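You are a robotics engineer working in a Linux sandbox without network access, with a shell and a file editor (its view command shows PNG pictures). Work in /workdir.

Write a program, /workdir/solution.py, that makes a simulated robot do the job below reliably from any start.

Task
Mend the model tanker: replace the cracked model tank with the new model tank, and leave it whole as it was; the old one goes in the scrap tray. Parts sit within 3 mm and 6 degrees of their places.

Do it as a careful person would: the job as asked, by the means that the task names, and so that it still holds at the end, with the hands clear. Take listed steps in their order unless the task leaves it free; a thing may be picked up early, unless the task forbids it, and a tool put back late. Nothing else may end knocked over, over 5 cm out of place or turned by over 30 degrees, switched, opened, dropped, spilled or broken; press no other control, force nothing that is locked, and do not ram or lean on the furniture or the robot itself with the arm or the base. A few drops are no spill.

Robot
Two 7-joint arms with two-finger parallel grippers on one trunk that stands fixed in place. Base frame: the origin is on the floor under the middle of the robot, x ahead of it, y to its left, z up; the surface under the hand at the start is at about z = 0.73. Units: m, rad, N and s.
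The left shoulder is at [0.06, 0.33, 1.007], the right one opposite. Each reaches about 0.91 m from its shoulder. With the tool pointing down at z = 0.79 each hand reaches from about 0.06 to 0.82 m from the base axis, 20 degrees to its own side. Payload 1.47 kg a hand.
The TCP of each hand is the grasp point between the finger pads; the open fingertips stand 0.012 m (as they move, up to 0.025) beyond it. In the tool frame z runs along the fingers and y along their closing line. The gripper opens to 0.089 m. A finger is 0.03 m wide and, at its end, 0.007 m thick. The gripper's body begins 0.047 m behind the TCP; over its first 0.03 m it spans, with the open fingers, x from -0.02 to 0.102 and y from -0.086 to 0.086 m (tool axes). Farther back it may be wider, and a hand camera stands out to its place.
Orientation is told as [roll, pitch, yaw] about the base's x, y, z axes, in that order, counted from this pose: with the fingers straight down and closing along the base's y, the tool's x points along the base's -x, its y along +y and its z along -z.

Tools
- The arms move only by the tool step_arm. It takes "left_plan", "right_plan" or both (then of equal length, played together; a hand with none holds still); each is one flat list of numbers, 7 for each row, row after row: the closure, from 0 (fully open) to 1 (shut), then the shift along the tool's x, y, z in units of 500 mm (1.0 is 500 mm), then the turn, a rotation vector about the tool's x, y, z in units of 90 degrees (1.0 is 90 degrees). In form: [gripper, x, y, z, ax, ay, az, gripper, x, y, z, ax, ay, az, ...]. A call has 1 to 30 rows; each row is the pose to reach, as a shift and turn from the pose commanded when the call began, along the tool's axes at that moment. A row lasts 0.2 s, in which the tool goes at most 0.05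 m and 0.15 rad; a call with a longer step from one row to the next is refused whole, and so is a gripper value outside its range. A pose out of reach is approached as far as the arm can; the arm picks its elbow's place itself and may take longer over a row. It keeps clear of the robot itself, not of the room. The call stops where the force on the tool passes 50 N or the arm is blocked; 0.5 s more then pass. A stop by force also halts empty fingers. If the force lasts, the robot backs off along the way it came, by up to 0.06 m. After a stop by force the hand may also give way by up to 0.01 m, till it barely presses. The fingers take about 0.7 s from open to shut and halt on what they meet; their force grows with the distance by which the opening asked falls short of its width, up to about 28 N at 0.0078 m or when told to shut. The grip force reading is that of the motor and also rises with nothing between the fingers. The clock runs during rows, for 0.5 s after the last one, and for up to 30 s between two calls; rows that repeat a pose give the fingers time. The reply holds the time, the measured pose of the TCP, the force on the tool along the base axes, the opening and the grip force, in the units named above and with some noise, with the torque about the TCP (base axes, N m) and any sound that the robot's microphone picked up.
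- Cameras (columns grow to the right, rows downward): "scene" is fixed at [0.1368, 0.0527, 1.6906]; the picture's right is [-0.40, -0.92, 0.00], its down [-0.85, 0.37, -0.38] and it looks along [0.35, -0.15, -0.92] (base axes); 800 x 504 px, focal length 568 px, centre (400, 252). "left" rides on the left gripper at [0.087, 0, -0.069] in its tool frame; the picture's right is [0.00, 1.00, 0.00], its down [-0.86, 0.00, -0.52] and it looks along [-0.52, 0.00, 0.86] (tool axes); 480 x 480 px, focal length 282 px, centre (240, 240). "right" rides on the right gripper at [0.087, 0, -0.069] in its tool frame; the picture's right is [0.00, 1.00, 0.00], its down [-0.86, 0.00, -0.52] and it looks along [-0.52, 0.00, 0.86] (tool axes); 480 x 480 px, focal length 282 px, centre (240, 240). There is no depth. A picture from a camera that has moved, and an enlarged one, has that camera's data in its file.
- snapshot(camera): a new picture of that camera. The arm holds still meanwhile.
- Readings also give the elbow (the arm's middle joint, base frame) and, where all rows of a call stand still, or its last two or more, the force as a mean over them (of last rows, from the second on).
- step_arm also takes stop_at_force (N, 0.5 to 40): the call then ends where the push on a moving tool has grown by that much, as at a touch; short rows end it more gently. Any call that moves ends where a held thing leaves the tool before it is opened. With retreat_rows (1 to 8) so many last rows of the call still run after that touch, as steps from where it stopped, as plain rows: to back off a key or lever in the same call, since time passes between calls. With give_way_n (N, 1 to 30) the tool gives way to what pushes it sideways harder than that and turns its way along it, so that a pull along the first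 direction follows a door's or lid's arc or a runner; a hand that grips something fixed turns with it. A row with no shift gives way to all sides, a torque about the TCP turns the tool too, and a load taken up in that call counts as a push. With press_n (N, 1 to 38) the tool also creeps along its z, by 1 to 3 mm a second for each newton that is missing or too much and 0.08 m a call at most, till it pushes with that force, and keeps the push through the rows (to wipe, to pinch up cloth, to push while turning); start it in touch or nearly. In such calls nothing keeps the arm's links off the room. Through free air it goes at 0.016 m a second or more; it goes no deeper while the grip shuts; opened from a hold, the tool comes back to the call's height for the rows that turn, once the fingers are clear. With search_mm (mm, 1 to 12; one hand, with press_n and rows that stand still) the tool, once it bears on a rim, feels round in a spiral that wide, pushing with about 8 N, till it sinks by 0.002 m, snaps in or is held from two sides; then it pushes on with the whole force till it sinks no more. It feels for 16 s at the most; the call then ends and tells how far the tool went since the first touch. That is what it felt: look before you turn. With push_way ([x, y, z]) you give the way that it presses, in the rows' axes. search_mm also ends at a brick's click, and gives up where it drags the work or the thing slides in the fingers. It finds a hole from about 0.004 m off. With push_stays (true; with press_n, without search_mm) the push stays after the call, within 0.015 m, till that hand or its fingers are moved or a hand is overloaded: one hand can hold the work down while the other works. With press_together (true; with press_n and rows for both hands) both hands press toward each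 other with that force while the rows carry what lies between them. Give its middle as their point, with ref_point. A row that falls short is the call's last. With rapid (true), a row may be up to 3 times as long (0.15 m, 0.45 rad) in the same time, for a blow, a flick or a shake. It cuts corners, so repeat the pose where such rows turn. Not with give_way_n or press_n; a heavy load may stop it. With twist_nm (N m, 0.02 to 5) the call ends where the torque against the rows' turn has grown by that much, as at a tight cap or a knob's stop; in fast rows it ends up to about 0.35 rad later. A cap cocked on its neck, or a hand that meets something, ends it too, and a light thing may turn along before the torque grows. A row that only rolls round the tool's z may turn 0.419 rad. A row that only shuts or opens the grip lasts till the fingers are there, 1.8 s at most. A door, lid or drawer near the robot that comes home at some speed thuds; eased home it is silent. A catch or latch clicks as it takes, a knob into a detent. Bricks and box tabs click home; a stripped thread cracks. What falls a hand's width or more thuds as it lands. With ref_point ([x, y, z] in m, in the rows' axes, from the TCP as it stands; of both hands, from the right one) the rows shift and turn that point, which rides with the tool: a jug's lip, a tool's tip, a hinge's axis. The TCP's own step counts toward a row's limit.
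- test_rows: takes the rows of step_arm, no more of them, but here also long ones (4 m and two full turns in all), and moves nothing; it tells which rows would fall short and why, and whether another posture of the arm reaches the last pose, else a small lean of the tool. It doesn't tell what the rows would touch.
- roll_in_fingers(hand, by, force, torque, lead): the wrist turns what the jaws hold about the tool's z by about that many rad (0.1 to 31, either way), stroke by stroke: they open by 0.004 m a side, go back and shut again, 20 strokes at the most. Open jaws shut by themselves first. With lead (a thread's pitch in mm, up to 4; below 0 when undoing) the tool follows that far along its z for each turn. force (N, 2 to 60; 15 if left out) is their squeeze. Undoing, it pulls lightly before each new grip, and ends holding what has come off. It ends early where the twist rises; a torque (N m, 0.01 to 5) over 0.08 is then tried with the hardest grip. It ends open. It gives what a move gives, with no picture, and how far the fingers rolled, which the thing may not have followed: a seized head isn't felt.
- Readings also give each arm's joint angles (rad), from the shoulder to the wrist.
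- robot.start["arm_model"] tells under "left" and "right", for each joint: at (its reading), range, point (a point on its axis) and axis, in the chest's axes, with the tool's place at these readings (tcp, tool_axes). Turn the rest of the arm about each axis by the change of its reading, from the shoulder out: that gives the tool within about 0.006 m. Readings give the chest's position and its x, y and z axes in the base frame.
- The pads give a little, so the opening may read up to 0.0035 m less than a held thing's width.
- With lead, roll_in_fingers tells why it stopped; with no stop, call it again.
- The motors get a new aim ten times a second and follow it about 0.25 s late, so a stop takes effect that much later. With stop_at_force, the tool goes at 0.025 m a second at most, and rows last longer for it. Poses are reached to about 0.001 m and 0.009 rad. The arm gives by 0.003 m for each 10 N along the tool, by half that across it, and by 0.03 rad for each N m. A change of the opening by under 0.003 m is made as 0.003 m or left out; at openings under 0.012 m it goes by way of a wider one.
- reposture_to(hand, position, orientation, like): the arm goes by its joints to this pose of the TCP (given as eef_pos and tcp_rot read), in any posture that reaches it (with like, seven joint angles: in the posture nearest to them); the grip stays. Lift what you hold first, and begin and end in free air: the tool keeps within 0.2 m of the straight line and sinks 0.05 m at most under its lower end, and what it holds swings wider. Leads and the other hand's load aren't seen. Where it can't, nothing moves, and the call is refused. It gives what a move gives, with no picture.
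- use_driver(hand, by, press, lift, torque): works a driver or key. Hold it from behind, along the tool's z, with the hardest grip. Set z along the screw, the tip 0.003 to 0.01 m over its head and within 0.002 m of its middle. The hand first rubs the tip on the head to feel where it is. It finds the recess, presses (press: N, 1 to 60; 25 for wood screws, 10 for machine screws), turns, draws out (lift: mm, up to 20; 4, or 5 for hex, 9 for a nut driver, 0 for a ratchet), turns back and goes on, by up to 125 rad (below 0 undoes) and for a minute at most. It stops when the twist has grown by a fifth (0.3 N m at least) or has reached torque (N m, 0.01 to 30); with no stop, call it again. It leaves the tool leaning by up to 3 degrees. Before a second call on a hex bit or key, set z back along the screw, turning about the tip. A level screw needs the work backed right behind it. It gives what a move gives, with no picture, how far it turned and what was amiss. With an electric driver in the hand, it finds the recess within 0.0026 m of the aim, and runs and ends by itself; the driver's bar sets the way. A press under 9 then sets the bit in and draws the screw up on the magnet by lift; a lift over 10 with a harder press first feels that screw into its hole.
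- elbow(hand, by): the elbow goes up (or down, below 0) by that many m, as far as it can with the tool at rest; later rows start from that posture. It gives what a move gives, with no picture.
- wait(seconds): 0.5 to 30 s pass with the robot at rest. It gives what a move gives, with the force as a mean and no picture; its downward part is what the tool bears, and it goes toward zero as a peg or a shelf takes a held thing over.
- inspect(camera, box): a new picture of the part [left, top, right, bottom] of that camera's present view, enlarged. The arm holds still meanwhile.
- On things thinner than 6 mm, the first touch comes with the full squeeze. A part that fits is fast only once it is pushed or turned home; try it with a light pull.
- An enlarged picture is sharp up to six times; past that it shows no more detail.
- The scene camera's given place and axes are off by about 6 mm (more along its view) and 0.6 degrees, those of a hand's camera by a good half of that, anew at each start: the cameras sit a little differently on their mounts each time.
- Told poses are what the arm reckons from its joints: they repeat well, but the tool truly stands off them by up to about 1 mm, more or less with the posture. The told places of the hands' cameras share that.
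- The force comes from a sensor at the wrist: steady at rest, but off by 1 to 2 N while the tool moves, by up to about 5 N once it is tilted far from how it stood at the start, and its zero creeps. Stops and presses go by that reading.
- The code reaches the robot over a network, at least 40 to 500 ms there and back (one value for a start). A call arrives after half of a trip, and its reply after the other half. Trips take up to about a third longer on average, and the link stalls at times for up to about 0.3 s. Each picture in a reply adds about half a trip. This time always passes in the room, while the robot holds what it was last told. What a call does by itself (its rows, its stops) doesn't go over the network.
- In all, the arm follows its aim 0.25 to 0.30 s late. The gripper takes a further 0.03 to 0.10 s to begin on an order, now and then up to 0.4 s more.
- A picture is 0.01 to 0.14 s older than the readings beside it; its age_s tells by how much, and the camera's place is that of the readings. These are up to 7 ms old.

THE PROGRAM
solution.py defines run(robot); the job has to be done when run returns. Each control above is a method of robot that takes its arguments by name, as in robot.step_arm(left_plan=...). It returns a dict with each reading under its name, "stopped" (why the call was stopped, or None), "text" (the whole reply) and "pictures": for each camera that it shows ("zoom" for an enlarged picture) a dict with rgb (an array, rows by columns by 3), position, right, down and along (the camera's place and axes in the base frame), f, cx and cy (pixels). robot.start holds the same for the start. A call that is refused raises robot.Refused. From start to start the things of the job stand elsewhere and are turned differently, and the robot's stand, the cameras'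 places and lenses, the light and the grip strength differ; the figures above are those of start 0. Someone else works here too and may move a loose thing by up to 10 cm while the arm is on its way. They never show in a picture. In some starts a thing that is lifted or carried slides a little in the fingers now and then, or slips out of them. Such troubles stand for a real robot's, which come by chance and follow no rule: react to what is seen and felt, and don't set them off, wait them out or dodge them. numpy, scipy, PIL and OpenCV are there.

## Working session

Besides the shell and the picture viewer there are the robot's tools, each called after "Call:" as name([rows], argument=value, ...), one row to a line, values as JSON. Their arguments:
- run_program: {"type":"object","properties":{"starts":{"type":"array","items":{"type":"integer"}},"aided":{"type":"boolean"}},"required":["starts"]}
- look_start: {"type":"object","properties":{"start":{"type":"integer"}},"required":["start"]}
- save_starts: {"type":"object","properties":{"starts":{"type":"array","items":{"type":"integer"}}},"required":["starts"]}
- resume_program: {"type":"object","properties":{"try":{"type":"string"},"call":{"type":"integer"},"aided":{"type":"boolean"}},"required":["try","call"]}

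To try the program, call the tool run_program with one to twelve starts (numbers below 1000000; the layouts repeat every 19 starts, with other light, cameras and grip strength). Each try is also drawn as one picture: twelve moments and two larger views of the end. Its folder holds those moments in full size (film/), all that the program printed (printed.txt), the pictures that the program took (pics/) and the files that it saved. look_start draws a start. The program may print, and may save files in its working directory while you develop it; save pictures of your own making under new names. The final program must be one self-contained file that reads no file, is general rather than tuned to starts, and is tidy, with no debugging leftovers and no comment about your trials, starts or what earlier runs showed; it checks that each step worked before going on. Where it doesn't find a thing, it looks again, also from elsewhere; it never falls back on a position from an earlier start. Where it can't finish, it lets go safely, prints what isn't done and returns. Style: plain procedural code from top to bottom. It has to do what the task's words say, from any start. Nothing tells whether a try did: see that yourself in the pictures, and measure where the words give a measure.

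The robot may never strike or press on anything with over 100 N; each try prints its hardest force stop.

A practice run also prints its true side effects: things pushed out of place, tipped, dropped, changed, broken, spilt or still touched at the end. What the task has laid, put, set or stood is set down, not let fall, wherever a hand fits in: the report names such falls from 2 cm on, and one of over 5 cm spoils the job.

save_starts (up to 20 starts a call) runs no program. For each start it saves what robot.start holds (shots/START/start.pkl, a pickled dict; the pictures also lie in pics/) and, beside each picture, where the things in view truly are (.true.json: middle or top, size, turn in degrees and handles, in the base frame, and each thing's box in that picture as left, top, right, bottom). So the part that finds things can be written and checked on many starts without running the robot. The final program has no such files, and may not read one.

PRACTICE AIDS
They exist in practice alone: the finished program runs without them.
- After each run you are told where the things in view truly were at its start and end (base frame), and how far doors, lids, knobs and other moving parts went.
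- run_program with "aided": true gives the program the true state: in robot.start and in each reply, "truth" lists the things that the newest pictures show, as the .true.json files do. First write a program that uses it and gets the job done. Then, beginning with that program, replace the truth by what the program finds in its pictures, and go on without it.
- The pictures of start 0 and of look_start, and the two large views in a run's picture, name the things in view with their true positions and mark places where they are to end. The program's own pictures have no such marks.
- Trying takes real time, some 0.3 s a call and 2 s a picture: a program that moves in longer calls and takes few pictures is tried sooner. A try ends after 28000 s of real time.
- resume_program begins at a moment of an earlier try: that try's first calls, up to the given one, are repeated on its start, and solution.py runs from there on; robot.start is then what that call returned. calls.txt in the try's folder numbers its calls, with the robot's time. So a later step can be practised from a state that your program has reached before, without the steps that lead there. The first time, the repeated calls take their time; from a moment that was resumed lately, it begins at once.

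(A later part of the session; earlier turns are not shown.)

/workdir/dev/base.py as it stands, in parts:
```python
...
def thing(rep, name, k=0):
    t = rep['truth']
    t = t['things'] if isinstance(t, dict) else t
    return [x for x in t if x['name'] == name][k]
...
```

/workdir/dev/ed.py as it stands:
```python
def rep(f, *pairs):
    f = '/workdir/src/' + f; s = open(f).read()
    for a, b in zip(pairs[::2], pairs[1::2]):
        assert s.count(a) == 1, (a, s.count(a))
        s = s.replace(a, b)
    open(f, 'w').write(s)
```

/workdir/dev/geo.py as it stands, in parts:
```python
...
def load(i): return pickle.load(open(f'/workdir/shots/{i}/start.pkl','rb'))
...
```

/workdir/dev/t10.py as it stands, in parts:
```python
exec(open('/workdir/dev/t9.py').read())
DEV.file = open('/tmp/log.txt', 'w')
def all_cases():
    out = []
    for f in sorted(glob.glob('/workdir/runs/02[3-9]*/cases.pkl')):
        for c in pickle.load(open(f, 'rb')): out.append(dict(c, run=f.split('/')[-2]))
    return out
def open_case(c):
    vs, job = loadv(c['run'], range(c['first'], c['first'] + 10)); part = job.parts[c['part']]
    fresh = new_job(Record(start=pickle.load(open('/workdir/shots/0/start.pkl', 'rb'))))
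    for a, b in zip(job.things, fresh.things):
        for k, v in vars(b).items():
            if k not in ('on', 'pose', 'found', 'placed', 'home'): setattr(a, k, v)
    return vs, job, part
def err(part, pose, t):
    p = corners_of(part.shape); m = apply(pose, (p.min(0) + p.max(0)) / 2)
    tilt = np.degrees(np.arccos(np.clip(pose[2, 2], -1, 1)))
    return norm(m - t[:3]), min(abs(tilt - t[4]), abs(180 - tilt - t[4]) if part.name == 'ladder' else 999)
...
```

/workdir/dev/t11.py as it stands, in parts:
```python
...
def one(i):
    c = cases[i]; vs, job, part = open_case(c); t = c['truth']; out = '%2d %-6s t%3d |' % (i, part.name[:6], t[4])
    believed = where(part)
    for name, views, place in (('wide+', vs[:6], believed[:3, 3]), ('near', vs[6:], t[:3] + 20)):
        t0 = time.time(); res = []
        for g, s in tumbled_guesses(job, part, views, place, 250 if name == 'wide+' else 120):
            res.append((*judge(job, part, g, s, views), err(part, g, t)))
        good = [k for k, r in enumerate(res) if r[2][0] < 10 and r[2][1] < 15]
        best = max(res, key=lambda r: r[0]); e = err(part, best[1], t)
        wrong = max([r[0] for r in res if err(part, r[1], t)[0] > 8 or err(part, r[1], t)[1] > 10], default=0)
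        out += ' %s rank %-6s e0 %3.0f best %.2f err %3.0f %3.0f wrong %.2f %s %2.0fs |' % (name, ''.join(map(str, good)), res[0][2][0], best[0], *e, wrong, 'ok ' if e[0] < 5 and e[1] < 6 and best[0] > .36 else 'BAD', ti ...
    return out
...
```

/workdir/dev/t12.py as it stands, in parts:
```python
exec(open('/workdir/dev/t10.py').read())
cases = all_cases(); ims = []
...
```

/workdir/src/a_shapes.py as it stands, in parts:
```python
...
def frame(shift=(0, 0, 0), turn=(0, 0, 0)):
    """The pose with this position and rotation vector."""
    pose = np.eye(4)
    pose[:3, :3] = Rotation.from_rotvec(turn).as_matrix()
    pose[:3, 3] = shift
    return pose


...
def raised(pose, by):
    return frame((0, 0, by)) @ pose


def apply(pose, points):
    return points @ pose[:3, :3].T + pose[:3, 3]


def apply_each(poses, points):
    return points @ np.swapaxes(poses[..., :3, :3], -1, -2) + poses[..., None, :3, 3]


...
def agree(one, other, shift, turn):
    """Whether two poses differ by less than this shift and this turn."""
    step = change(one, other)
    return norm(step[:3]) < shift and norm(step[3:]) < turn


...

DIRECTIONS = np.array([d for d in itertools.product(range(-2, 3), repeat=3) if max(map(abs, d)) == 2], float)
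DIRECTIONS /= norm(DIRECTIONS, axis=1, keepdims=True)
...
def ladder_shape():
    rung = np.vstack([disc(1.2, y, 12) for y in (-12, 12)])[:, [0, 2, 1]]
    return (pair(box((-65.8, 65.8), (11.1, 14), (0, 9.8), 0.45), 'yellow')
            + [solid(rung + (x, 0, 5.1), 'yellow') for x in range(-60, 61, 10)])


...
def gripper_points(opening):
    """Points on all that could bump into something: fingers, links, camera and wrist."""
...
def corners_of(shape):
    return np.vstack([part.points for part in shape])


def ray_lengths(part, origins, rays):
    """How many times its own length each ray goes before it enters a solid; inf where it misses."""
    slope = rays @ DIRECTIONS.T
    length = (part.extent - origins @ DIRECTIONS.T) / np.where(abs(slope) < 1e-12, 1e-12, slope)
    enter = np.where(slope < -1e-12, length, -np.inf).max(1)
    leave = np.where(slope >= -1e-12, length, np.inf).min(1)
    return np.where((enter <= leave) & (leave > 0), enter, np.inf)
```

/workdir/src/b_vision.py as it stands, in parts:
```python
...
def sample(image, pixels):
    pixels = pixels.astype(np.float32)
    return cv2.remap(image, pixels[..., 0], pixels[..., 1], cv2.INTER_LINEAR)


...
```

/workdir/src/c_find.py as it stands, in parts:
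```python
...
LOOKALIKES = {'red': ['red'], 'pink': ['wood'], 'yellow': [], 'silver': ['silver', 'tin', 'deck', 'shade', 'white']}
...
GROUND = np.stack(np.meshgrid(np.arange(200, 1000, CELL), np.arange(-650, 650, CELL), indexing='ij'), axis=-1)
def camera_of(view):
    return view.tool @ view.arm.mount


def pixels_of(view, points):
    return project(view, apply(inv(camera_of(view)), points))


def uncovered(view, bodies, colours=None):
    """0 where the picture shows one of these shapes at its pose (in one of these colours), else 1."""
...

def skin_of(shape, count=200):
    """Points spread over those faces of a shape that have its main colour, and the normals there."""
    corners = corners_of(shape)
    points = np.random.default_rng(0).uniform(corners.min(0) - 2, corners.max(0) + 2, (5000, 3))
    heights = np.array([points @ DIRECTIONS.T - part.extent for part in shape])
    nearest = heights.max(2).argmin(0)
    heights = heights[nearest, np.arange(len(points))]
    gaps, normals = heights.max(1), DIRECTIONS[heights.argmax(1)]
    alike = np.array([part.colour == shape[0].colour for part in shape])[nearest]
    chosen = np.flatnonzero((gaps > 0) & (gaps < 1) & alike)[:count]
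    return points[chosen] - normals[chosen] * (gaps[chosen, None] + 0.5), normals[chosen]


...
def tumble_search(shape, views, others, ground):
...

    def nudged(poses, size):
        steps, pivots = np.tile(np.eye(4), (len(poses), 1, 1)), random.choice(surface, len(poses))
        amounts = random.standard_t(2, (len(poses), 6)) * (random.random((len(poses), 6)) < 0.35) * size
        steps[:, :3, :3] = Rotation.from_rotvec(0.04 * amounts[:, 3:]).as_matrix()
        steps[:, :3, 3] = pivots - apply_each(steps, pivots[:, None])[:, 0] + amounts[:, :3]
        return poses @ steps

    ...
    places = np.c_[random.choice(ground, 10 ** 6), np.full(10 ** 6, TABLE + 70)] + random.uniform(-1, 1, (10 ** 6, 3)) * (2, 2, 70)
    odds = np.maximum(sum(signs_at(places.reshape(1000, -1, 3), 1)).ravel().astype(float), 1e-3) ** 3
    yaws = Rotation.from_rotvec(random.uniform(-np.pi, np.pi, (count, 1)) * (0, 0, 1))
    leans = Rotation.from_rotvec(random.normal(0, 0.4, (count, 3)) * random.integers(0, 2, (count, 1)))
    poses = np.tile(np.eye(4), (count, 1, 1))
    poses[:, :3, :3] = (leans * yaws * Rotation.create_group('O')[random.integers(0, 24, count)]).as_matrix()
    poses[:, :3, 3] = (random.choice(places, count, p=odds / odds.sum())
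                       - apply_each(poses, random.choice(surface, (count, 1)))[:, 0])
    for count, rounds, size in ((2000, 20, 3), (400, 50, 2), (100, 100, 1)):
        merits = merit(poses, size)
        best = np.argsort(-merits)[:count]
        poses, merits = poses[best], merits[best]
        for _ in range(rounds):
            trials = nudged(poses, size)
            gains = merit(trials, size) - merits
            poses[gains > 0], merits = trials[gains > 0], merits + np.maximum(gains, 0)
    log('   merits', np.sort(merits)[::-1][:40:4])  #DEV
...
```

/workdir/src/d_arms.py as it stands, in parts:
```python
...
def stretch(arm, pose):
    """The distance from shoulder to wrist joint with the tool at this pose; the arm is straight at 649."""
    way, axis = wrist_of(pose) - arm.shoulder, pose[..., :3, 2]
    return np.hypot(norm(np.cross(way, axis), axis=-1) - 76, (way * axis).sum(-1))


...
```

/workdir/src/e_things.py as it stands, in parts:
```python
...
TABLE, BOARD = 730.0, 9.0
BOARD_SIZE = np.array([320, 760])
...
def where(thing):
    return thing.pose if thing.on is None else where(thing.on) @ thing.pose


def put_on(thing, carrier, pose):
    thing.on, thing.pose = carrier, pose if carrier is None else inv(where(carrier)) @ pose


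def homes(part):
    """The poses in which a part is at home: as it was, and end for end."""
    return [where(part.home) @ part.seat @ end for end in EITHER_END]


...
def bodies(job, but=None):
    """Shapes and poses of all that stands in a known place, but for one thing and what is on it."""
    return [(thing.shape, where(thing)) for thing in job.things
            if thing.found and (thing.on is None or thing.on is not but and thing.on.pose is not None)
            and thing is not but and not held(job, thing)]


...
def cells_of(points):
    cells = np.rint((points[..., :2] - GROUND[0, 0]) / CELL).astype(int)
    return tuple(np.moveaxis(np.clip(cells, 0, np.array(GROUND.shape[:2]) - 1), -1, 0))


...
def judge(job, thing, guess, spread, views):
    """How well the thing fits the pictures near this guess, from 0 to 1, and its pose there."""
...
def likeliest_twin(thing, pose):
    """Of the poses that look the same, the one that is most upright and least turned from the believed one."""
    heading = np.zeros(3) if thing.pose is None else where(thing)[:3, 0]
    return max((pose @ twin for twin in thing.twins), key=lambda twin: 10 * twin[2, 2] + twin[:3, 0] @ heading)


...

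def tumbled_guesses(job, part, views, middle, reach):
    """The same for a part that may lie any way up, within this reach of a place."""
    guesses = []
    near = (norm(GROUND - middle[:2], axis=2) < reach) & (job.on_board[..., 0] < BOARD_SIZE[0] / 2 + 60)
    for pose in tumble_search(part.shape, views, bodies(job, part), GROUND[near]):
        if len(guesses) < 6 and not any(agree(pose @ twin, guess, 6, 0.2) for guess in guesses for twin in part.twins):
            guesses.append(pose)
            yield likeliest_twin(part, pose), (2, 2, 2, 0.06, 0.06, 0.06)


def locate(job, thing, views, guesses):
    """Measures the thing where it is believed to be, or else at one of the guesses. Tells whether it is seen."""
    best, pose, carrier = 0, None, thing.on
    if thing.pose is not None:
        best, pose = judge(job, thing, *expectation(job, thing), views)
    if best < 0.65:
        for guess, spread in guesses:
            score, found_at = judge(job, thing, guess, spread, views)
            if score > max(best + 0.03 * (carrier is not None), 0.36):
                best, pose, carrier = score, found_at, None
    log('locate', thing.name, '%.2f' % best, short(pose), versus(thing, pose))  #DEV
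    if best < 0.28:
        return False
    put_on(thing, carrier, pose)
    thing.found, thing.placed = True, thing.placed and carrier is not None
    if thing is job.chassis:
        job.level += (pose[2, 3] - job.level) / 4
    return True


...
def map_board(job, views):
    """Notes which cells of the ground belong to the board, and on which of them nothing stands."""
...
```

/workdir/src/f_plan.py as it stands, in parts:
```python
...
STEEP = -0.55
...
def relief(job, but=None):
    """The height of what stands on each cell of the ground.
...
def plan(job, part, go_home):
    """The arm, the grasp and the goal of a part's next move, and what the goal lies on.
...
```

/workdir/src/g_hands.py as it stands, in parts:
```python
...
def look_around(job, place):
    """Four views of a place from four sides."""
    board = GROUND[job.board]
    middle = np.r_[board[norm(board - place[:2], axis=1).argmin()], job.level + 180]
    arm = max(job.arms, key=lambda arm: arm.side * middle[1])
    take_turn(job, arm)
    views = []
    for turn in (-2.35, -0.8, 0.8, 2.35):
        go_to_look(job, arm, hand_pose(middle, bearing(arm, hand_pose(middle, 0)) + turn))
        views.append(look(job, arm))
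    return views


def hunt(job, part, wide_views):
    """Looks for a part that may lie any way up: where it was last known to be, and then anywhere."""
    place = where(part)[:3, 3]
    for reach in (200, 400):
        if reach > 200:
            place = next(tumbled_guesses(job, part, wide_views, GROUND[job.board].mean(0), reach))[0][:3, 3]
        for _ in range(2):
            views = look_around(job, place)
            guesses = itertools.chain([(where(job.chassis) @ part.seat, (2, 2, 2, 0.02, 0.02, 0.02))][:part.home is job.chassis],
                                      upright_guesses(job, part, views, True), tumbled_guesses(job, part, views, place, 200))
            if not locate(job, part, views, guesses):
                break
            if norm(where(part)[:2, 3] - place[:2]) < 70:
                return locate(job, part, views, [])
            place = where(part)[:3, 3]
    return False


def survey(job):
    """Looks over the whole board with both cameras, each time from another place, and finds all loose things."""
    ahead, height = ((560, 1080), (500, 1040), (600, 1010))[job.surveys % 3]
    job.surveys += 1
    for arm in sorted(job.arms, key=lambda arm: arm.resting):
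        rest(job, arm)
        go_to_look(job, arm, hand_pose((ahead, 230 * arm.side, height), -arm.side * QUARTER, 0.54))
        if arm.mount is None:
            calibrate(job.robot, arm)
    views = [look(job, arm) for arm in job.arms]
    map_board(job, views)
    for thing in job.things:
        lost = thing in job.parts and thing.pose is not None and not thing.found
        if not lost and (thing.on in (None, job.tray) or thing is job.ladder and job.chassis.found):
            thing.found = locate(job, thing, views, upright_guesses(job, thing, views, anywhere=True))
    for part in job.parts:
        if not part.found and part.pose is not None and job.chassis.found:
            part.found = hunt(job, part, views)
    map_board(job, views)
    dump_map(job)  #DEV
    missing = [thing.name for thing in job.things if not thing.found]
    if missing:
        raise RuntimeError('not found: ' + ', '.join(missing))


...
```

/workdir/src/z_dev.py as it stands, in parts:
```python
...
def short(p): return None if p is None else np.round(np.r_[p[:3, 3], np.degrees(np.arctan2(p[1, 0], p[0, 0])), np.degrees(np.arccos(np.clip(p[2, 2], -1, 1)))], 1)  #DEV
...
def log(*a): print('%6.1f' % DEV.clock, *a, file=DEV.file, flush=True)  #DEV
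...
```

View /workdir/v/a.png

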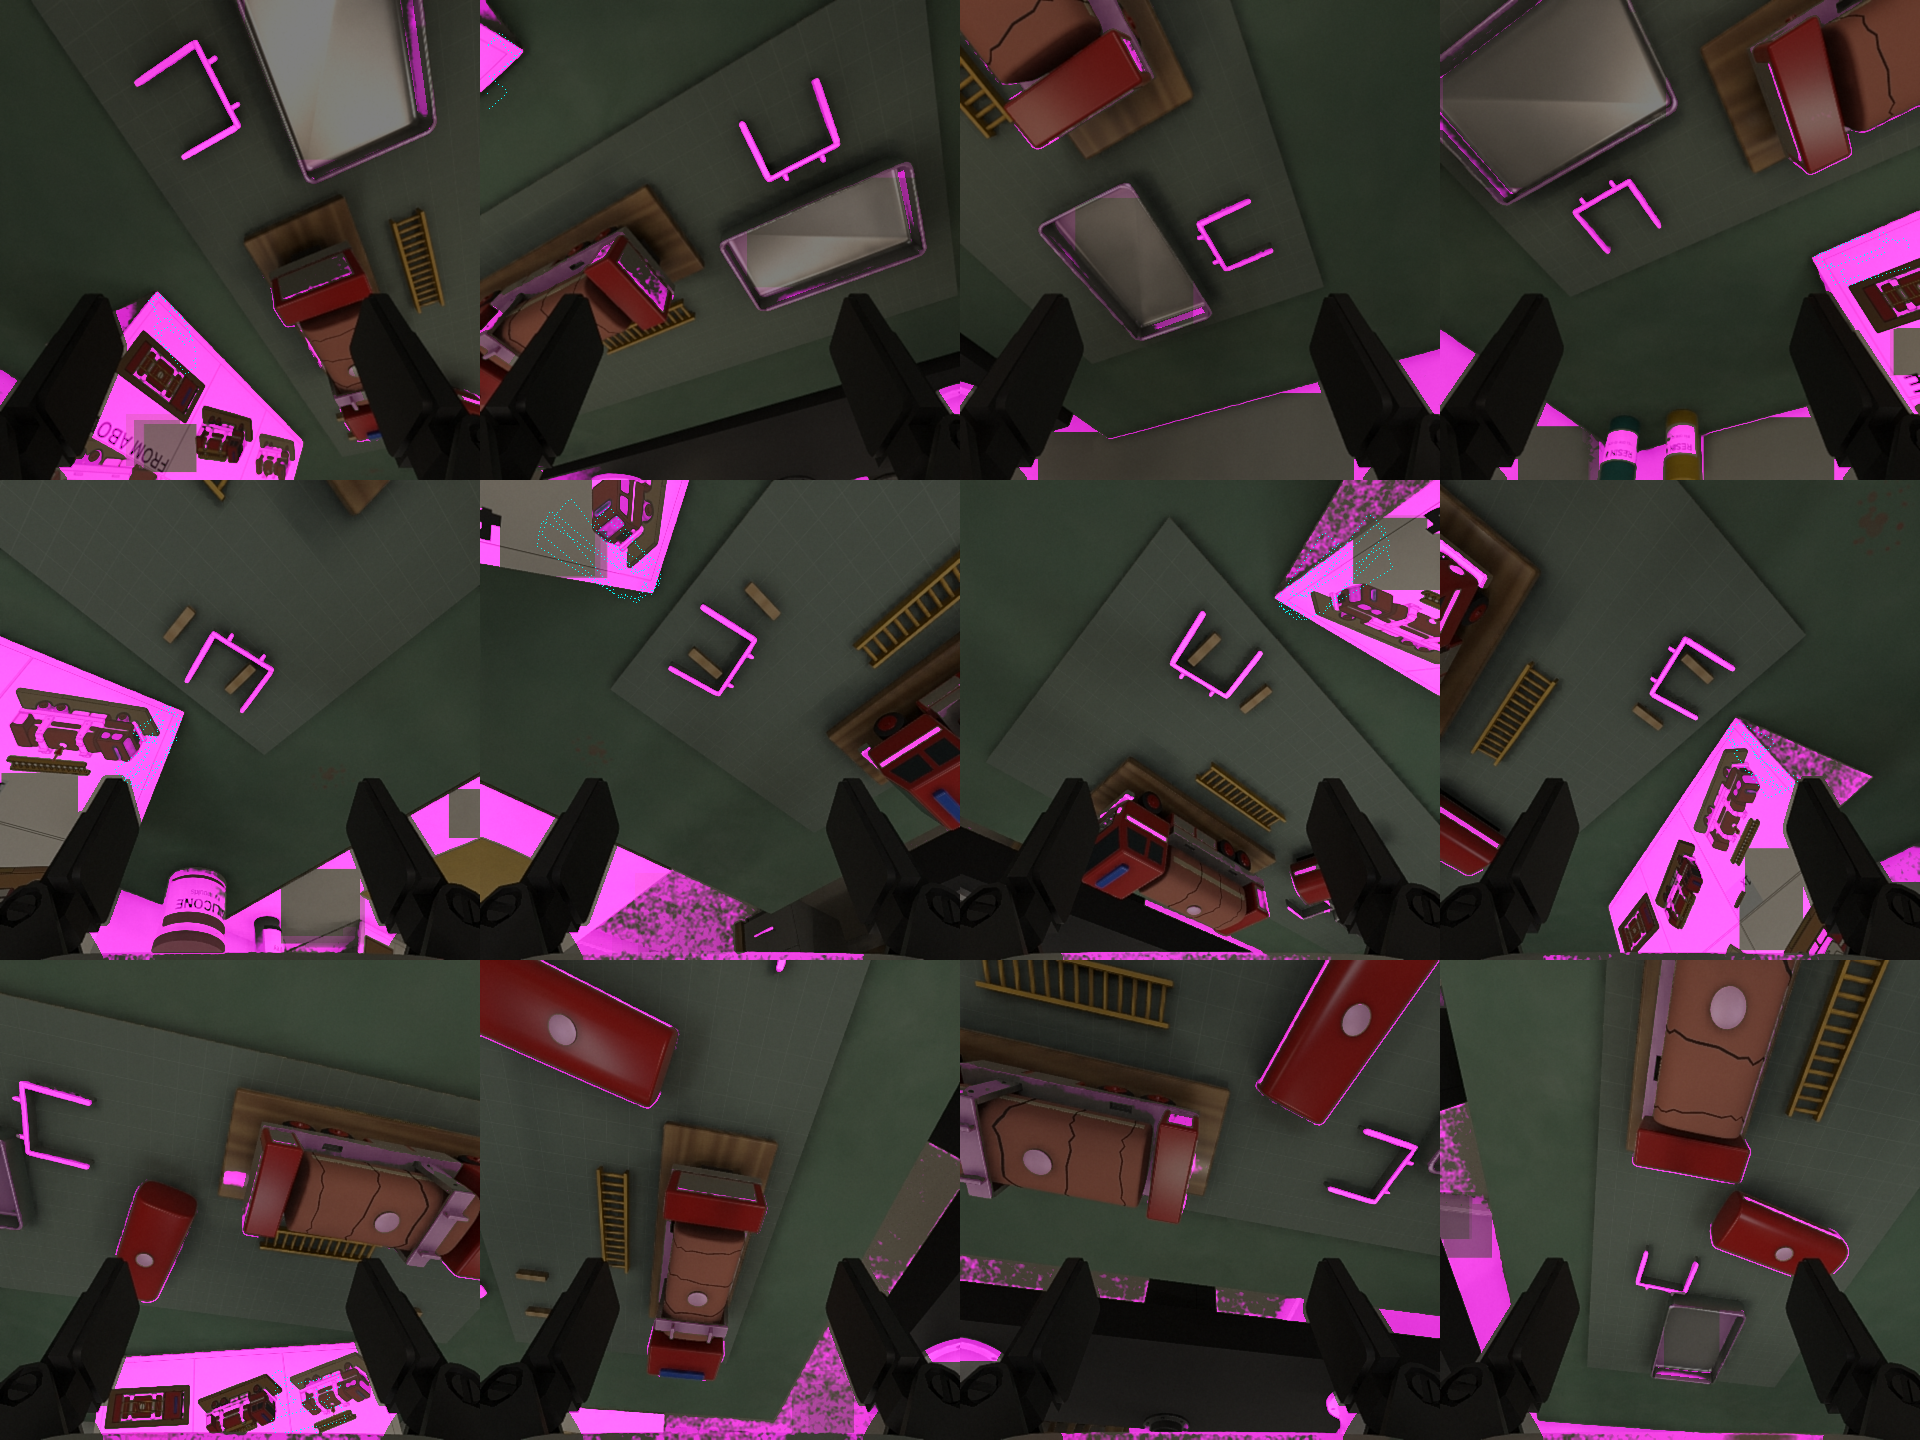

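```bash
cd /workdir; python - <<'P'
import json,glob,numpy as np
for k in range(19):
    T=[x for kk in (k,k+19) for c in ('scene','left','right') for x in json.load(open(f'shots/{kk}/pics/000_{c}.true.json'))['things'] if 'centre' in x]
    b=[x for x in T if 'board' in x['name']]
    if not b: continue
    b=b[0]; a=np.radians(b['yaw']+90); R=np.array([[np.cos(a),-np.sin(a)],[np.sin(a),np.cos(a)]]); out=''
    seen=set()
    for x in T:
        if any(w in x['name'] for w in ('board','tank ','tanker ch','ladder','scrap','model tank')) and 'leaflet' not in x['name']: continue
        p=(np.array(x['centre'][:2])-b['centre'][:2])@R*1000; key=(x['name'],round(p[0]/20),round(p[1]/20))
        if key in seen: continue
        seen.add(key)
        if 'leaflet' in x['name']:
            d=np.radians(x['yaw']-b['yaw']); s=np.array(x['size'])*1000
            out=' leaflet edge %.0f size %s'%(p[0]-160-abs(np.sin(d))*s[0]/2-abs(np.cos(d))*s[1]/2, s.round())+out
        elif abs(p[0])<330 and abs(p[1])<560: out+=' | %s %.0f %.0f'%(x['name'][-12:],p[0]-160,abs(p[1])-380)
    print(k,out)
P
```

```text
0 
1 
2 
3 
4 
5 
6 
7 
8 
9 
10  leaflet edge 47 size [420. 193. 265.]
11 
12 
13 
14 
15 
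16 
17 
18 
```

```bash
cd /workdir; python - <<'P'
s = open('src/c_find.py').read()
a, b = s.index('def skin_of'), s.index('    def nudged')
s = s[:a] + '''def skin_of(shape):
    """Points spread over a shape's faces, and for each of DIRECTIONS how much each of them shows
    from there; that counts negative on faces that don't have the main colour."""
    corners = corners_of(shape)
    points = np.random.default_rng(0).uniform(corners.min(0) - 1, corners.max(0) + 1, (8000, 3))
    heights = np.array([points @ DIRECTIONS.T - part.extent for part in shape])
    nearest = heights.max(2).argmin(0)
    heights = heights[nearest, np.arange(len(points))]
    chosen = np.flatnonzero((heights.max(1) > 0) & (heights.max(1) < 0.6))[:240]
    points, normals = points[chosen], DIRECTIONS[heights[chosen].argmax(1)]
    signs = np.array([1 if part.colour == shape[0].colour else -1 for part in shape])[nearest[chosen]]
    unhidden = [np.all([np.isinf(ray_lengths(part, points, way[None])) for part in shape], axis=0) for way in DIRECTIONS]
    return points - normals, np.maximum(DIRECTIONS @ normals.T, 0) * unhidden * signs


def signs_of(colour, view, others, area):
    """A map of what speaks for a part of this colour in an area of the ground, and what against it."""
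    eye, pixels = camera_of(view), np.indices(view.rgb.shape[1::-1]).T
    rays = np.dstack([(pixels - view.centre) / view.f, np.ones(pixels.shape[:2])]) @ eye[:3, :3].T
    within = area[cells_of(eye[:3, 3] + rays * (TABLE - eye[2, 3]) / np.minimum(rays[..., 2:], -0.01))]
    shown = view.colours[colour] * (0.2 + 0.8 * uncovered(view, others, LOOKALIKES[colour]))
    return (shown - 0.15 - 0.4 * view.colours['board']) * uncovered(view, view.own) * within


def tumble_search(shape, views, images, ground, heights):
    """Poses of a part that may lie any way up on this ground, the likeliest first.

    Random poses are nudged about and thinned out by the signs that the images show on their faces.
    """
    random, (surface, showing) = np.random.default_rng(0), skin_of(shape)

    def signs_at(points, blur):
        return [sample(cv2.GaussianBlur(image, (0, 0), blur), pixels_of(view, points)) for view, image in zip(views, images)]

    def merit(poses, blur):
        points = apply_each(poses, surface[::blur])
        total = -np.maximum(heights[cells_of(points)] - points[..., 2], 0).max(1) / 50
        for view, signs in zip(views, signs_at(points, blur)):
            sight = (camera_of(view)[:3, 3] - points[:, :1]) @ poses[:, :3, :3]
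            total += np.mean(signs * showing[(sight[:, 0] @ DIRECTIONS.T).argmax(1), ::blur], axis=1)
        return total

''' + s[b:]
open('src/c_find.py', 'w').write(s)
exec(open('dev/ed.py').read())
rep('e_things.py', '''    guesses = []
    near = (norm(GROUND - middle[:2], axis=2) < reach) & (job.on_board[..., 0] < BOARD_SIZE[0] / 2 + 60)
    for pose in tumble_search(part.shape, views, bodies(job, part), GROUND[near]):
''', '''    area = (abs(job.on_board + (50, 0)) < BOARD_SIZE / 2 + (80, 110)).all(2)
    images = [signs_of(part.shape[0].colour, view, bodies(job, part), area) for view in views]
    heights = cv2.erode(relief(job, part), np.ones((5, 5), np.uint8)) - 4
    guesses = []
    for pose in tumble_search(part.shape, views, images, GROUND[area & (norm(GROUND - middle[:2], axis=2) < reach)], heights):
''')
P
OMP_NUM_THREADS=1 OPENBLAS_NUM_THREADS=1 python dev/t11.py
```

```text
 0 ladder t180 | wide+ rank 24     e0   1 best 0.75 err   1   2 wrong 0.65 ok   7s | near rank 25     e0   2 best 0.81 err   2   1 wrong 0.72 ok   5s |
 1 rear s t 90 | wide+ rank 01235  e0   1 best 0.60 err   1   3 wrong 0.32 ok   5s | near rank 0125   e0   2 best 0.57 err   2   1 wrong 0.40 ok   4s |
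 2 front  t 78 | wide+ rank 025    e0   4 best 0.55 err   1   1 wrong 0.38 ok   5s | near rank 01     e0   1 best 0.63 err   2   1 wrong 0.39 ok   4s |
 3 ladder t124 | wide+ rank 012345 e0   3 best 0.77 err   2   0 wrong 0.00 ok   6s | near rank 01245  e0   3 best 0.86 err   3   1 wrong 0.55 ok   5s |
 4 ladder t  0 | wide+ rank 2      e0   1 best 0.68 err   1   3 wrong 0.61 ok   6s | near rank 14     e0   1 best 0.71 err   1   1 wrong 0.64 ok   5s |
 5 rear s t  0 | wide+ rank        e0  45 best 0.27 err  13  81 wrong 0.27 BAD  5s | near rank        e0  45 best 0.44 err  14  91 wrong 0.44 BAD  4s |
 6 ladder t180 | wide+ rank        e0 101 best 0.33 err  53  78 wrong 0.33 BAD  5s | near rank        e0  42 best 0.34 err  21  88 wrong 0.34 BAD  4s |
 7 rear s t180 | wide+ rank 01     e0   6 best 0.64 err   3   1 wrong 0.33 ok   5s | near rank 012345 e0   3 best 0.67 err   3   0 wrong 0.44 ok   4s |
 8 front  t 20 | wide+ rank 13     e0  16 best 0.67 err   1   1 wrong 0.52 ok   5s | near rank 125    e0  14 best 0.84 err   3   0 wrong 0.46 ok   4s |
 9 ladder t  0 | wide+ rank 13     e0   2 best 0.75 err   2   1 wrong 0.66 ok   6s | near rank 2      e0   2 best 0.84 err   2   0 wrong 0.74 ok   4s |
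10 rear s t 20 | wide+ rank        e0  41 best 0.21 err  43 142 wrong 0.21 BAD  5s | near rank 2      e0  44 best 0.69 err   2   2 wrong 0.24 ok   4s |
11 ladder t  0 | wide+ rank 03     e0   2 best 0.70 err   2   1 wrong 0.62 ok   6s | near rank 04     e0   3 best 0.74 err   2   2 wrong 0.67 ok   5s |
12 rear s t 90 | wide+ rank 0      e0   2 best 0.46 err   1   1 wrong 0.15 ok   5s | near rank 0134   e0   2 best 0.59 err   2   1 wrong 0.45 ok   4s |
13 front  t 90 | wide+ rank 015    e0   3 best 0.52 err   2   1 wrong 0.36 ok   5s | near rank 012    e0   2 best 0.43 err   5   1 wrong 0.00 ok   3s |
14 cracke t  0 | wide+ rank 035    e0   3 best 0.71 err   0   1 wrong 0.42 ok   5s | near rank        e0   2 best 0.73 err   1   5 wrong 0.43 ok   4s |
15 new ta t  0 | wide+ rank        e0   3 best 0.47 err   2  17 wrong 0.47 BAD  5s | near rank        e0   3 best 0.67 err   1   8 wrong 0.46 BAD  4s |
16 ladder t  0 | wide+ rank 125    e0   1 best 0.86 err   0   0 wrong 0.77 ok   7s | near rank 0124   e0   1 best 0.90 err   0   0 wrong 0.79 ok   5s |
17 ladder t 57 | wide+ rank 0123   e0   3 best 0.63 err   3   1 wrong 0.45 ok   6s | near rank 014    e0   8 best 0.72 err   3   1 wrong 0.62 ok   4s |
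```

```bash
cd /workdir; python - <<'P'
exec(open('dev/ed.py').read())
rep('c_find.py', '(8000, 3)', '(25000, 3)', '[:240]', '[:720]', 'surface[::blur])', 'surface[::blur ** 2])', ', ::blur], axis=1)', ', ::blur ** 2], axis=1)',
    '((2000, 20, 3), (400, 50, 2), (100, 100, 1))', '((2000, 25, 3), (500, 50, 2), (80, 80, 1))')
s = open('src/e_things.py').read()
a, b = s.index('def tumbled_guesses'), s.index('def locate')
s = s[:a] + '''def tumbled_guesses(job, part, views):
    """The same for a part that may lie any way up on or beside the board, or lean in its seat."""
    area = (abs(job.on_board + (50, 0)) < BOARD_SIZE / 2 + (80, 110)).all(2)
    images = [signs_of(part.shape[0].colour, view, bodies(job, part), area) for view in views]
    heights = cv2.erode(relief(job, part), np.ones((5, 5), np.uint8)) - 4
    poses = []
    for pose in tumble_search(part.shape, views, images, GROUND[area], heights):
        if len(poses) < 8 and not any(agree(pose @ twin, other, 6, 0.2) for other in poses for twin in part.twins):
            poses.append(pose)
    poses += [homes(part)[0] @ frame(turn=(0, lean, 0)) for lean in (0, -0.35, 0.35)]
    return [(likeliest_twin(part, pose), (2, 2, 2, 0.06, 0.06, 0.06)) for pose in poses]


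''' + s[b:]
open('src/e_things.py', 'w').write(s)
s = open('src/g_hands.py').read()
a, b = s.index('def hunt'), s.index('def survey')
s = s[:a] + '''def hunt(job, part, wide_views):
    """Looks for a part that may lie any way up: where it was last known to be, then where it seems to be."""
    place = where(part)[:2, 3]
    for _ in range(3):
        views = look_around(job, place) + wide_views
        guesses = tumbled_guesses(job, part, views)
        found = locate(job, part, views, guesses)
        last, place = place, (where(part) if found else guesses[0][0])[:2, 3]
        if norm(place - last) < 60:
            break
    return found


''' + s[b:]
s = s.replace('norm(board - place[:2], axis=1)', 'norm(board - place, axis=1)')
open('src/g_hands.py', 'w').write(s)
s = open('dev/t11.py').read()
s = s.replace("('near', vs[6:], t[:3] + 20)", "('near', vs[6:] + vs[:2], 0)").replace(", place, 250 if name == 'wide+' else 120)", ")").replace("''.join(map(str, good))", "''.join('%x' % g for g in good)[:6]")
open('dev/t11.py', 'w').write(s)
P
OMP_NUM_THREADS=1 OPENBLAS_NUM_THREADS=1 python dev/t11.py
```

```text
 0 ladder t180 | wide+ rank 24     e0   1 best 0.75 err   1   2 wrong 0.66 ok  10s | near rank 13     e0   1 best 0.72 err   2   1 wrong 0.63 ok  11s |
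 1 rear s t 90 | wide+ rank 012345 e0   2 best 0.59 err   1   2 wrong 0.37 ok   8s | near rank 012347 e0   1 best 0.60 err   2   1 wrong 0.27 ok   8s |
 2 front  t 78 | wide+ rank 0      e0   3 best 0.69 err 480  52 wrong 0.69 BAD  8s | near rank 01235  e0   2 best 0.55 err   2   2 wrong 0.38 ok   8s |
 3 ladder t124 | wide+ rank 012347 e0   1 best 0.76 err   2   0 wrong 0.41 ok  10s | near rank 01235  e0   3 best 0.74 err   3   1 wrong 0.39 ok  10s |
 4 ladder t  0 | wide+ rank 24     e0   1 best 0.68 err   1   4 wrong 0.61 ok  10s | near rank 16     e0   2 best 0.66 err   1   1 wrong 0.60 ok  10s |
 5 rear s t  0 | wide+ rank 0368   e0   1 best 0.68 err   1   2 wrong 0.59 ok   8s | near rank 1238   e0  43 best 0.67 err   1   1 wrong 0.57 ok   8s |
 6 ladder t180 | wide+ rank        e0  57 best 0.32 err  23  66 wrong 0.32 BAD  9s | near rank        e0  10 best 0.31 err  16  66 wrong 0.31 BAD  9s |
 7 rear s t180 | wide+ rank 01     e0   4 best 0.65 err   3   1 wrong 0.28 ok   6s | near rank 0123   e0   3 best 0.65 err   3   1 wrong 0.33 ok   6s |
 8 front  t 20 | wide+ rank 0137a  e0   2 best 0.64 err   1   1 wrong 0.52 ok   8s | near rank 01367a e0   1 best 0.65 err   3   2 wrong 0.48 ok   8s |
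 9 ladder t  0 | wide+ rank 137    e0   1 best 0.75 err   3   1 wrong 0.67 ok  10s | near rank 3      e0   1 best 0.80 err   2   1 wrong 0.70 ok  11s |
10 rear s t 20 | wide+ rank 019    e0   2 best 0.67 err   2   1 wrong 0.43 ok   8s | near rank 0129   e0   2 best 0.68 err   2   1 wrong 0.48 ok   8s |
11 ladder t  0 | wide+ rank 17     e0   1 best 0.70 err   2   1 wrong 0.65 ok  10s | near rank 23     e0   2 best 0.70 err   2   2 wrong 0.54 ok  11s |
12 rear s t 90 | wide+ rank 0      e0   4 best 0.47 err   1   0 wrong 0.24 ok   8s | near rank 01     e0   1 best 0.46 err   4   0 wrong 0.17 ok   7s |
13 front  t 90 | wide+ rank 0      e0   3 best 0.52 err   2   0 wrong 0.17 ok   7s | near rank 012    e0   2 best 0.53 err   2   3 wrong 0.42 ok   8s |
14 cracke t  0 | wide+ rank 036    e0   2 best 0.69 err   0   0 wrong 0.46 ok   9s | near rank 36     e0   3 best 0.71 err   0   2 wrong 0.50 ok   8s |
15 new ta t  0 | wide+ rank 56     e0   3 best 0.63 err   0   1 wrong 0.43 ok   8s | near rank 6      e0   3 best 0.62 err   0   1 wrong 0.41 ok   9s |
16 ladder t  0 | wide+ rank 12578  e0   1 best 0.86 err   0   0 wrong 0.77 ok  12s | near rank 0148   e0   1 best 0.89 err   0   0 wrong 0.78 ok  11s |
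17 ladder t 57 | wide+ rank 012357 e0   3 best 0.64 err   3   0 wrong 0.45 ok  11s | near rank 0124   e0   3 best 0.69 err   3   1 wrong 0.50 ok  10s |
```

```bash
cd /workdir; python - <<'P'
exec(open('dev/ed.py').read())
rep('e_things.py', '''    log('locate', thing.name''', '''    for rungs in (-1, 1) if thing is job.ladder and best > 0 else ():
        score, found_at = judge(job, thing, pose @ frame((RUNG * rungs, 0, 0)), (1, 1, 1, 0.02, 0.02, 0.02), views)
        if score > best + 0.02:
            best, pose = score, found_at
    log('locate', thing.name''')
rep('a_shapes.py', "range(-60, 61, 10)", "range(-60, 61, RUNG)", '''DIRECTIONS = np.array([d for''', '''RUNG = 10
DIRECTIONS = np.array([d for''')
P
cat > dev/t13.py <<'P'
exec(open('/workdir/dev/t10.py').read())
from multiprocessing import Pool
import os
cv2.setNumThreads(1)
cases = all_cases()
def one(i):
    c = cases[i]; vs, job, part = open_case(c); f = f'/tmp/found{i}.pkl'
    if not os.path.exists(f):
        ok = locate(job, part, vs[6:] + vs[:2], tumbled_guesses(job, part, vs[6:] + vs[:2])); pickle.dump((ok, part.pose), open(f, 'wb'))
    ok, part.pose = pickle.load(open(f, 'rb')); part.found = ok; job.failures = []
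    out = '%2d %-6s t%3d err %.0f |' % (i, part.name[:6], c['truth'][4], err(part, part.pose, c['truth'])[0])
    if not ok: return out + ' not found'
    map_board(job, vs[:2])
    for _ in range(4):
        try: arm, grasp, goal, carrier = plan(job, part, False)
        except RuntimeError as e: out += ' FAIL'; break
        out += f' {arm.name[0]} w{grasp.width:.0f} c{grasp.cost:.0f} tilt %.0f>%.0f to %.0f;' % (*[np.degrees(np.arccos(min(1, -(p @ grasp.tool)[2, 2]))) for p in (where(part), goal)], short(goal)[4])
        put_on(part, None, goal)
        if goal[2, 2] > .99: break
    return out
if sys.argv[0].endswith('t13.py'):
  with Pool(2) as p:
    for o in p.imap(one, [int(a) for a in sys.argv[1:]] or range(len(cases))): print(o, flush=True)
P
OMP_NUM_THREADS=1 OPENBLAS_NUM_THREADS=1 python dev/t13.py
```

```text
 0 ladder t180 err 2 | FAIL
 1 rear s t 90 err 2 | r w62 c0 tilt 1>0 to 90; r w62 c0 tilt 0>0 to 90; r w62 c0 tilt 0>0 to 90; r w62 c0 tilt 0>0 to 90;
 2 front  t 78 err 2 | r w4 c8 tilt 10>0 to 90; r w62 c0 tilt 0>0 to 90; r w62 c0 tilt 0>0 to 90; r w62 c0 tilt 0>0 to 90;
 3 ladder t124 err 3 | r w28 c0 tilt 33>23 to 0;
 4 ladder t  0 err 1 | r w28 c0 tilt 34>34 to 0;
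 5 rear s t  0 err 1 | r w62 c0 tilt 1>0 to 0;
 6 ladder t180 err 270 | not found
 7 rear s t180 err 3 | FAIL
 8 front  t 20 err 3 | r w62 c0 tilt 7>11 to 0;
 9 ladder t  0 err 2 | r w28 c15 tilt 23>23 to 0;
10 rear s t 20 err 2 | r w62 c0 tilt 8>11 to 0;
11 ladder t  0 err 2 | FAIL
12 rear s t 90 err 4 | r w62 c0 tilt 10>0 to 90; r w62 c0 tilt 45>45 to 0;
13 front  t 90 err 2 | l w62 c0 tilt 48>45 to 0;
14 cracke t  0 err 0 | FAIL
15 new ta t  0 err 0 | r w54 c5 tilt 1>0 to 0;
16 ladder t  0 err 0 | r w28 c0 tilt 0>0 to 0;
17 ladder t 57 err 3 | r w28 c0 tilt 22>34 to 0;
```

```bash
cd /workdir; cat > /tmp/a.py <<'P'
exec(open('/workdir/dev/t13.py').read())
for i in (0, 11, 7, 14, 1):
    c = cases[i]; vs, job, part = open_case(c); ok, part.pose = pickle.load(open(f'/tmp/found{i}.pkl', 'rb')); part.found = True; job.failures = []; map_board(job, vs[:2])
    h = relief(job, part); here = where(part)
    print(i, part.name, short(here), 'in chassis', apply(inv(where(job.chassis)), here[:3, 3]), 'level', job.level)
    rows = []
    for g in part.grasps:
        t = here @ g.tool
        if t[2, 2] < STEEP:
            pts = apply(t, gripper_points(g.opening)); gap = pts[:, 2] - h[cells_of(pts)]
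            rows.append((round(gap.min(), 1), g.width, round(g.cost), round(np.degrees(np.arccos(min(1, -t[2, 2])))), gripper_points(g.opening)[gap.argmin()].round(), [round(stretch(a, raised(t, 60))) for a in job.arms]))
    for r in sorted(rows, key=lambda r: -r[0])[:4]: print('   ', r)
    if i == 1:
        for _ in range(2):
            arm, grasp, goal, carrier = plan(job, part, False); put_on(part, None, goal); print(short(goal))
        print(open('/tmp/log.txt').read()[-400:])
        cv2.imwrite('/workdir/v/a.png', (job.free * 150 + job.board * 80).astype('u1')[::-1, ::-1])
P
python /tmp/a.py
```

```text
0 ladder [430.9  -5.6 738.4 -89.3   1.2] in chassis [ -3.12 -96.35  -0.37] level 738.919153428428
    (np.float64(-13.3), 28, 25, 11, array([ 20.,  70., -47.]), [497, 361])
    (np.float64(-13.3), 28, 25, 11, array([-20., -70., -47.]), [497, 361])
    (np.float64(-15.2), 28, 10, 1, array([ 20.,  70., -47.]), [425, 419])
    (np.float64(-15.2), 28, 10, 1, array([-20., -70., -47.]), [425, 419])
11 ladder [571.1 140.  737.5 -90.8   2.5] in chassis [-8.13 93.63 -1.85] level 739.1498592842361
    (np.float64(-15.2), 28, 25, 12, array([ 10., -70., -47.]), [525, 569])
    (np.float64(-15.2), 28, 25, 12, array([-10.,  70., -47.]), [525, 569])
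    (np.float64(-17.2), 28, 10, 12, array([-20., -70., -47.]), [506, 596])
    (np.float64(-17.2), 28, 10, 12, array([ 20.,  70., -47.]), [506, 596])
7 rear strap [ 434.3 -152.6  795.8  -43.9  178.6] in chassis [  44.81 -222.69   57.64] level 738.7088459900451
    (np.float64(11.0), 62.3, 10, 1, array([-16.,  42.,  18.]), [539, 340])
    (np.float64(11.0), 62.3, 10, 1, array([ 16., -42.,  18.]), [539, 340])
    (np.float64(10.0), 62.3, 0, 1, array([-6., 47., 15.]), [539, 339])
    (np.float64(10.0), 62.3, 0, 1, array([  6., -47.,  15.]), [539, 339])
14 cracked tank [529.8 -85.4 738.4 154.9   1.9] in chassis [218.33  60.33  -0.41] level 738.918118049318
    (np.float64(-20.1), 54.1, 15, 45, array([ -6., -31.,  20.]), [369, 352])
    (np.float64(-20.1), 54.1, 15, 45, array([ 6., 31., 20.]), [369, 352])
    (np.float64(-20.9), 54.1, 15, 34, array([ -6., -38.,  20.]), [397, 364])
    (np.float64(-20.9), 54.1, 15, 34, array([ 6., 38., 20.]), [397, 364])
1 rear strap [ 584.1 -244.6  744.5 -176.    90.6] in chassis [236.71  53.1    6.23] level 738.6407690934332
    (np.float64(6.0), 62.3, 10, 11, array([-16., -42.,  18.]), [711, 470])
    (np.float64(6.0), 62.3, 10, 11, array([16., 42., 18.]), [711, 470])
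    (np.float64(5.8), 62.3, 10, 1, array([ 16., -42.,  18.]), [677, 417])
    (np.float64(5.8), 62.3, 10, 1, array([-16.,  42.,  18.]), [677, 417])
[ 344.   118.   745.5 -178.8   90. ]
[ 344.   118.   745.5 -178.8   90. ]
   0.0 board 0.68 [556.  10.] -2.0
   0.0 board 0.67 [576.  -2.] -4.0
   0.0 board 0.63 [556.  10.] -2.0
   0.0 board 0.69 [468.  26.] -1.0
   0.0 plan rear strap 61.4 right tilt 0.01 0.00 w 62 c 0 cam 1.0 to [ 344.   118.   745.5 -178.8   90. ] None stretch [417, 481]
   0.0 plan rear strap 59.9 right tilt 0.00 0.00 w 62 c 0 cam 1.0 to [ 344.   118.   745.5 -178.8   90. ] None stretch [481, 481]
```

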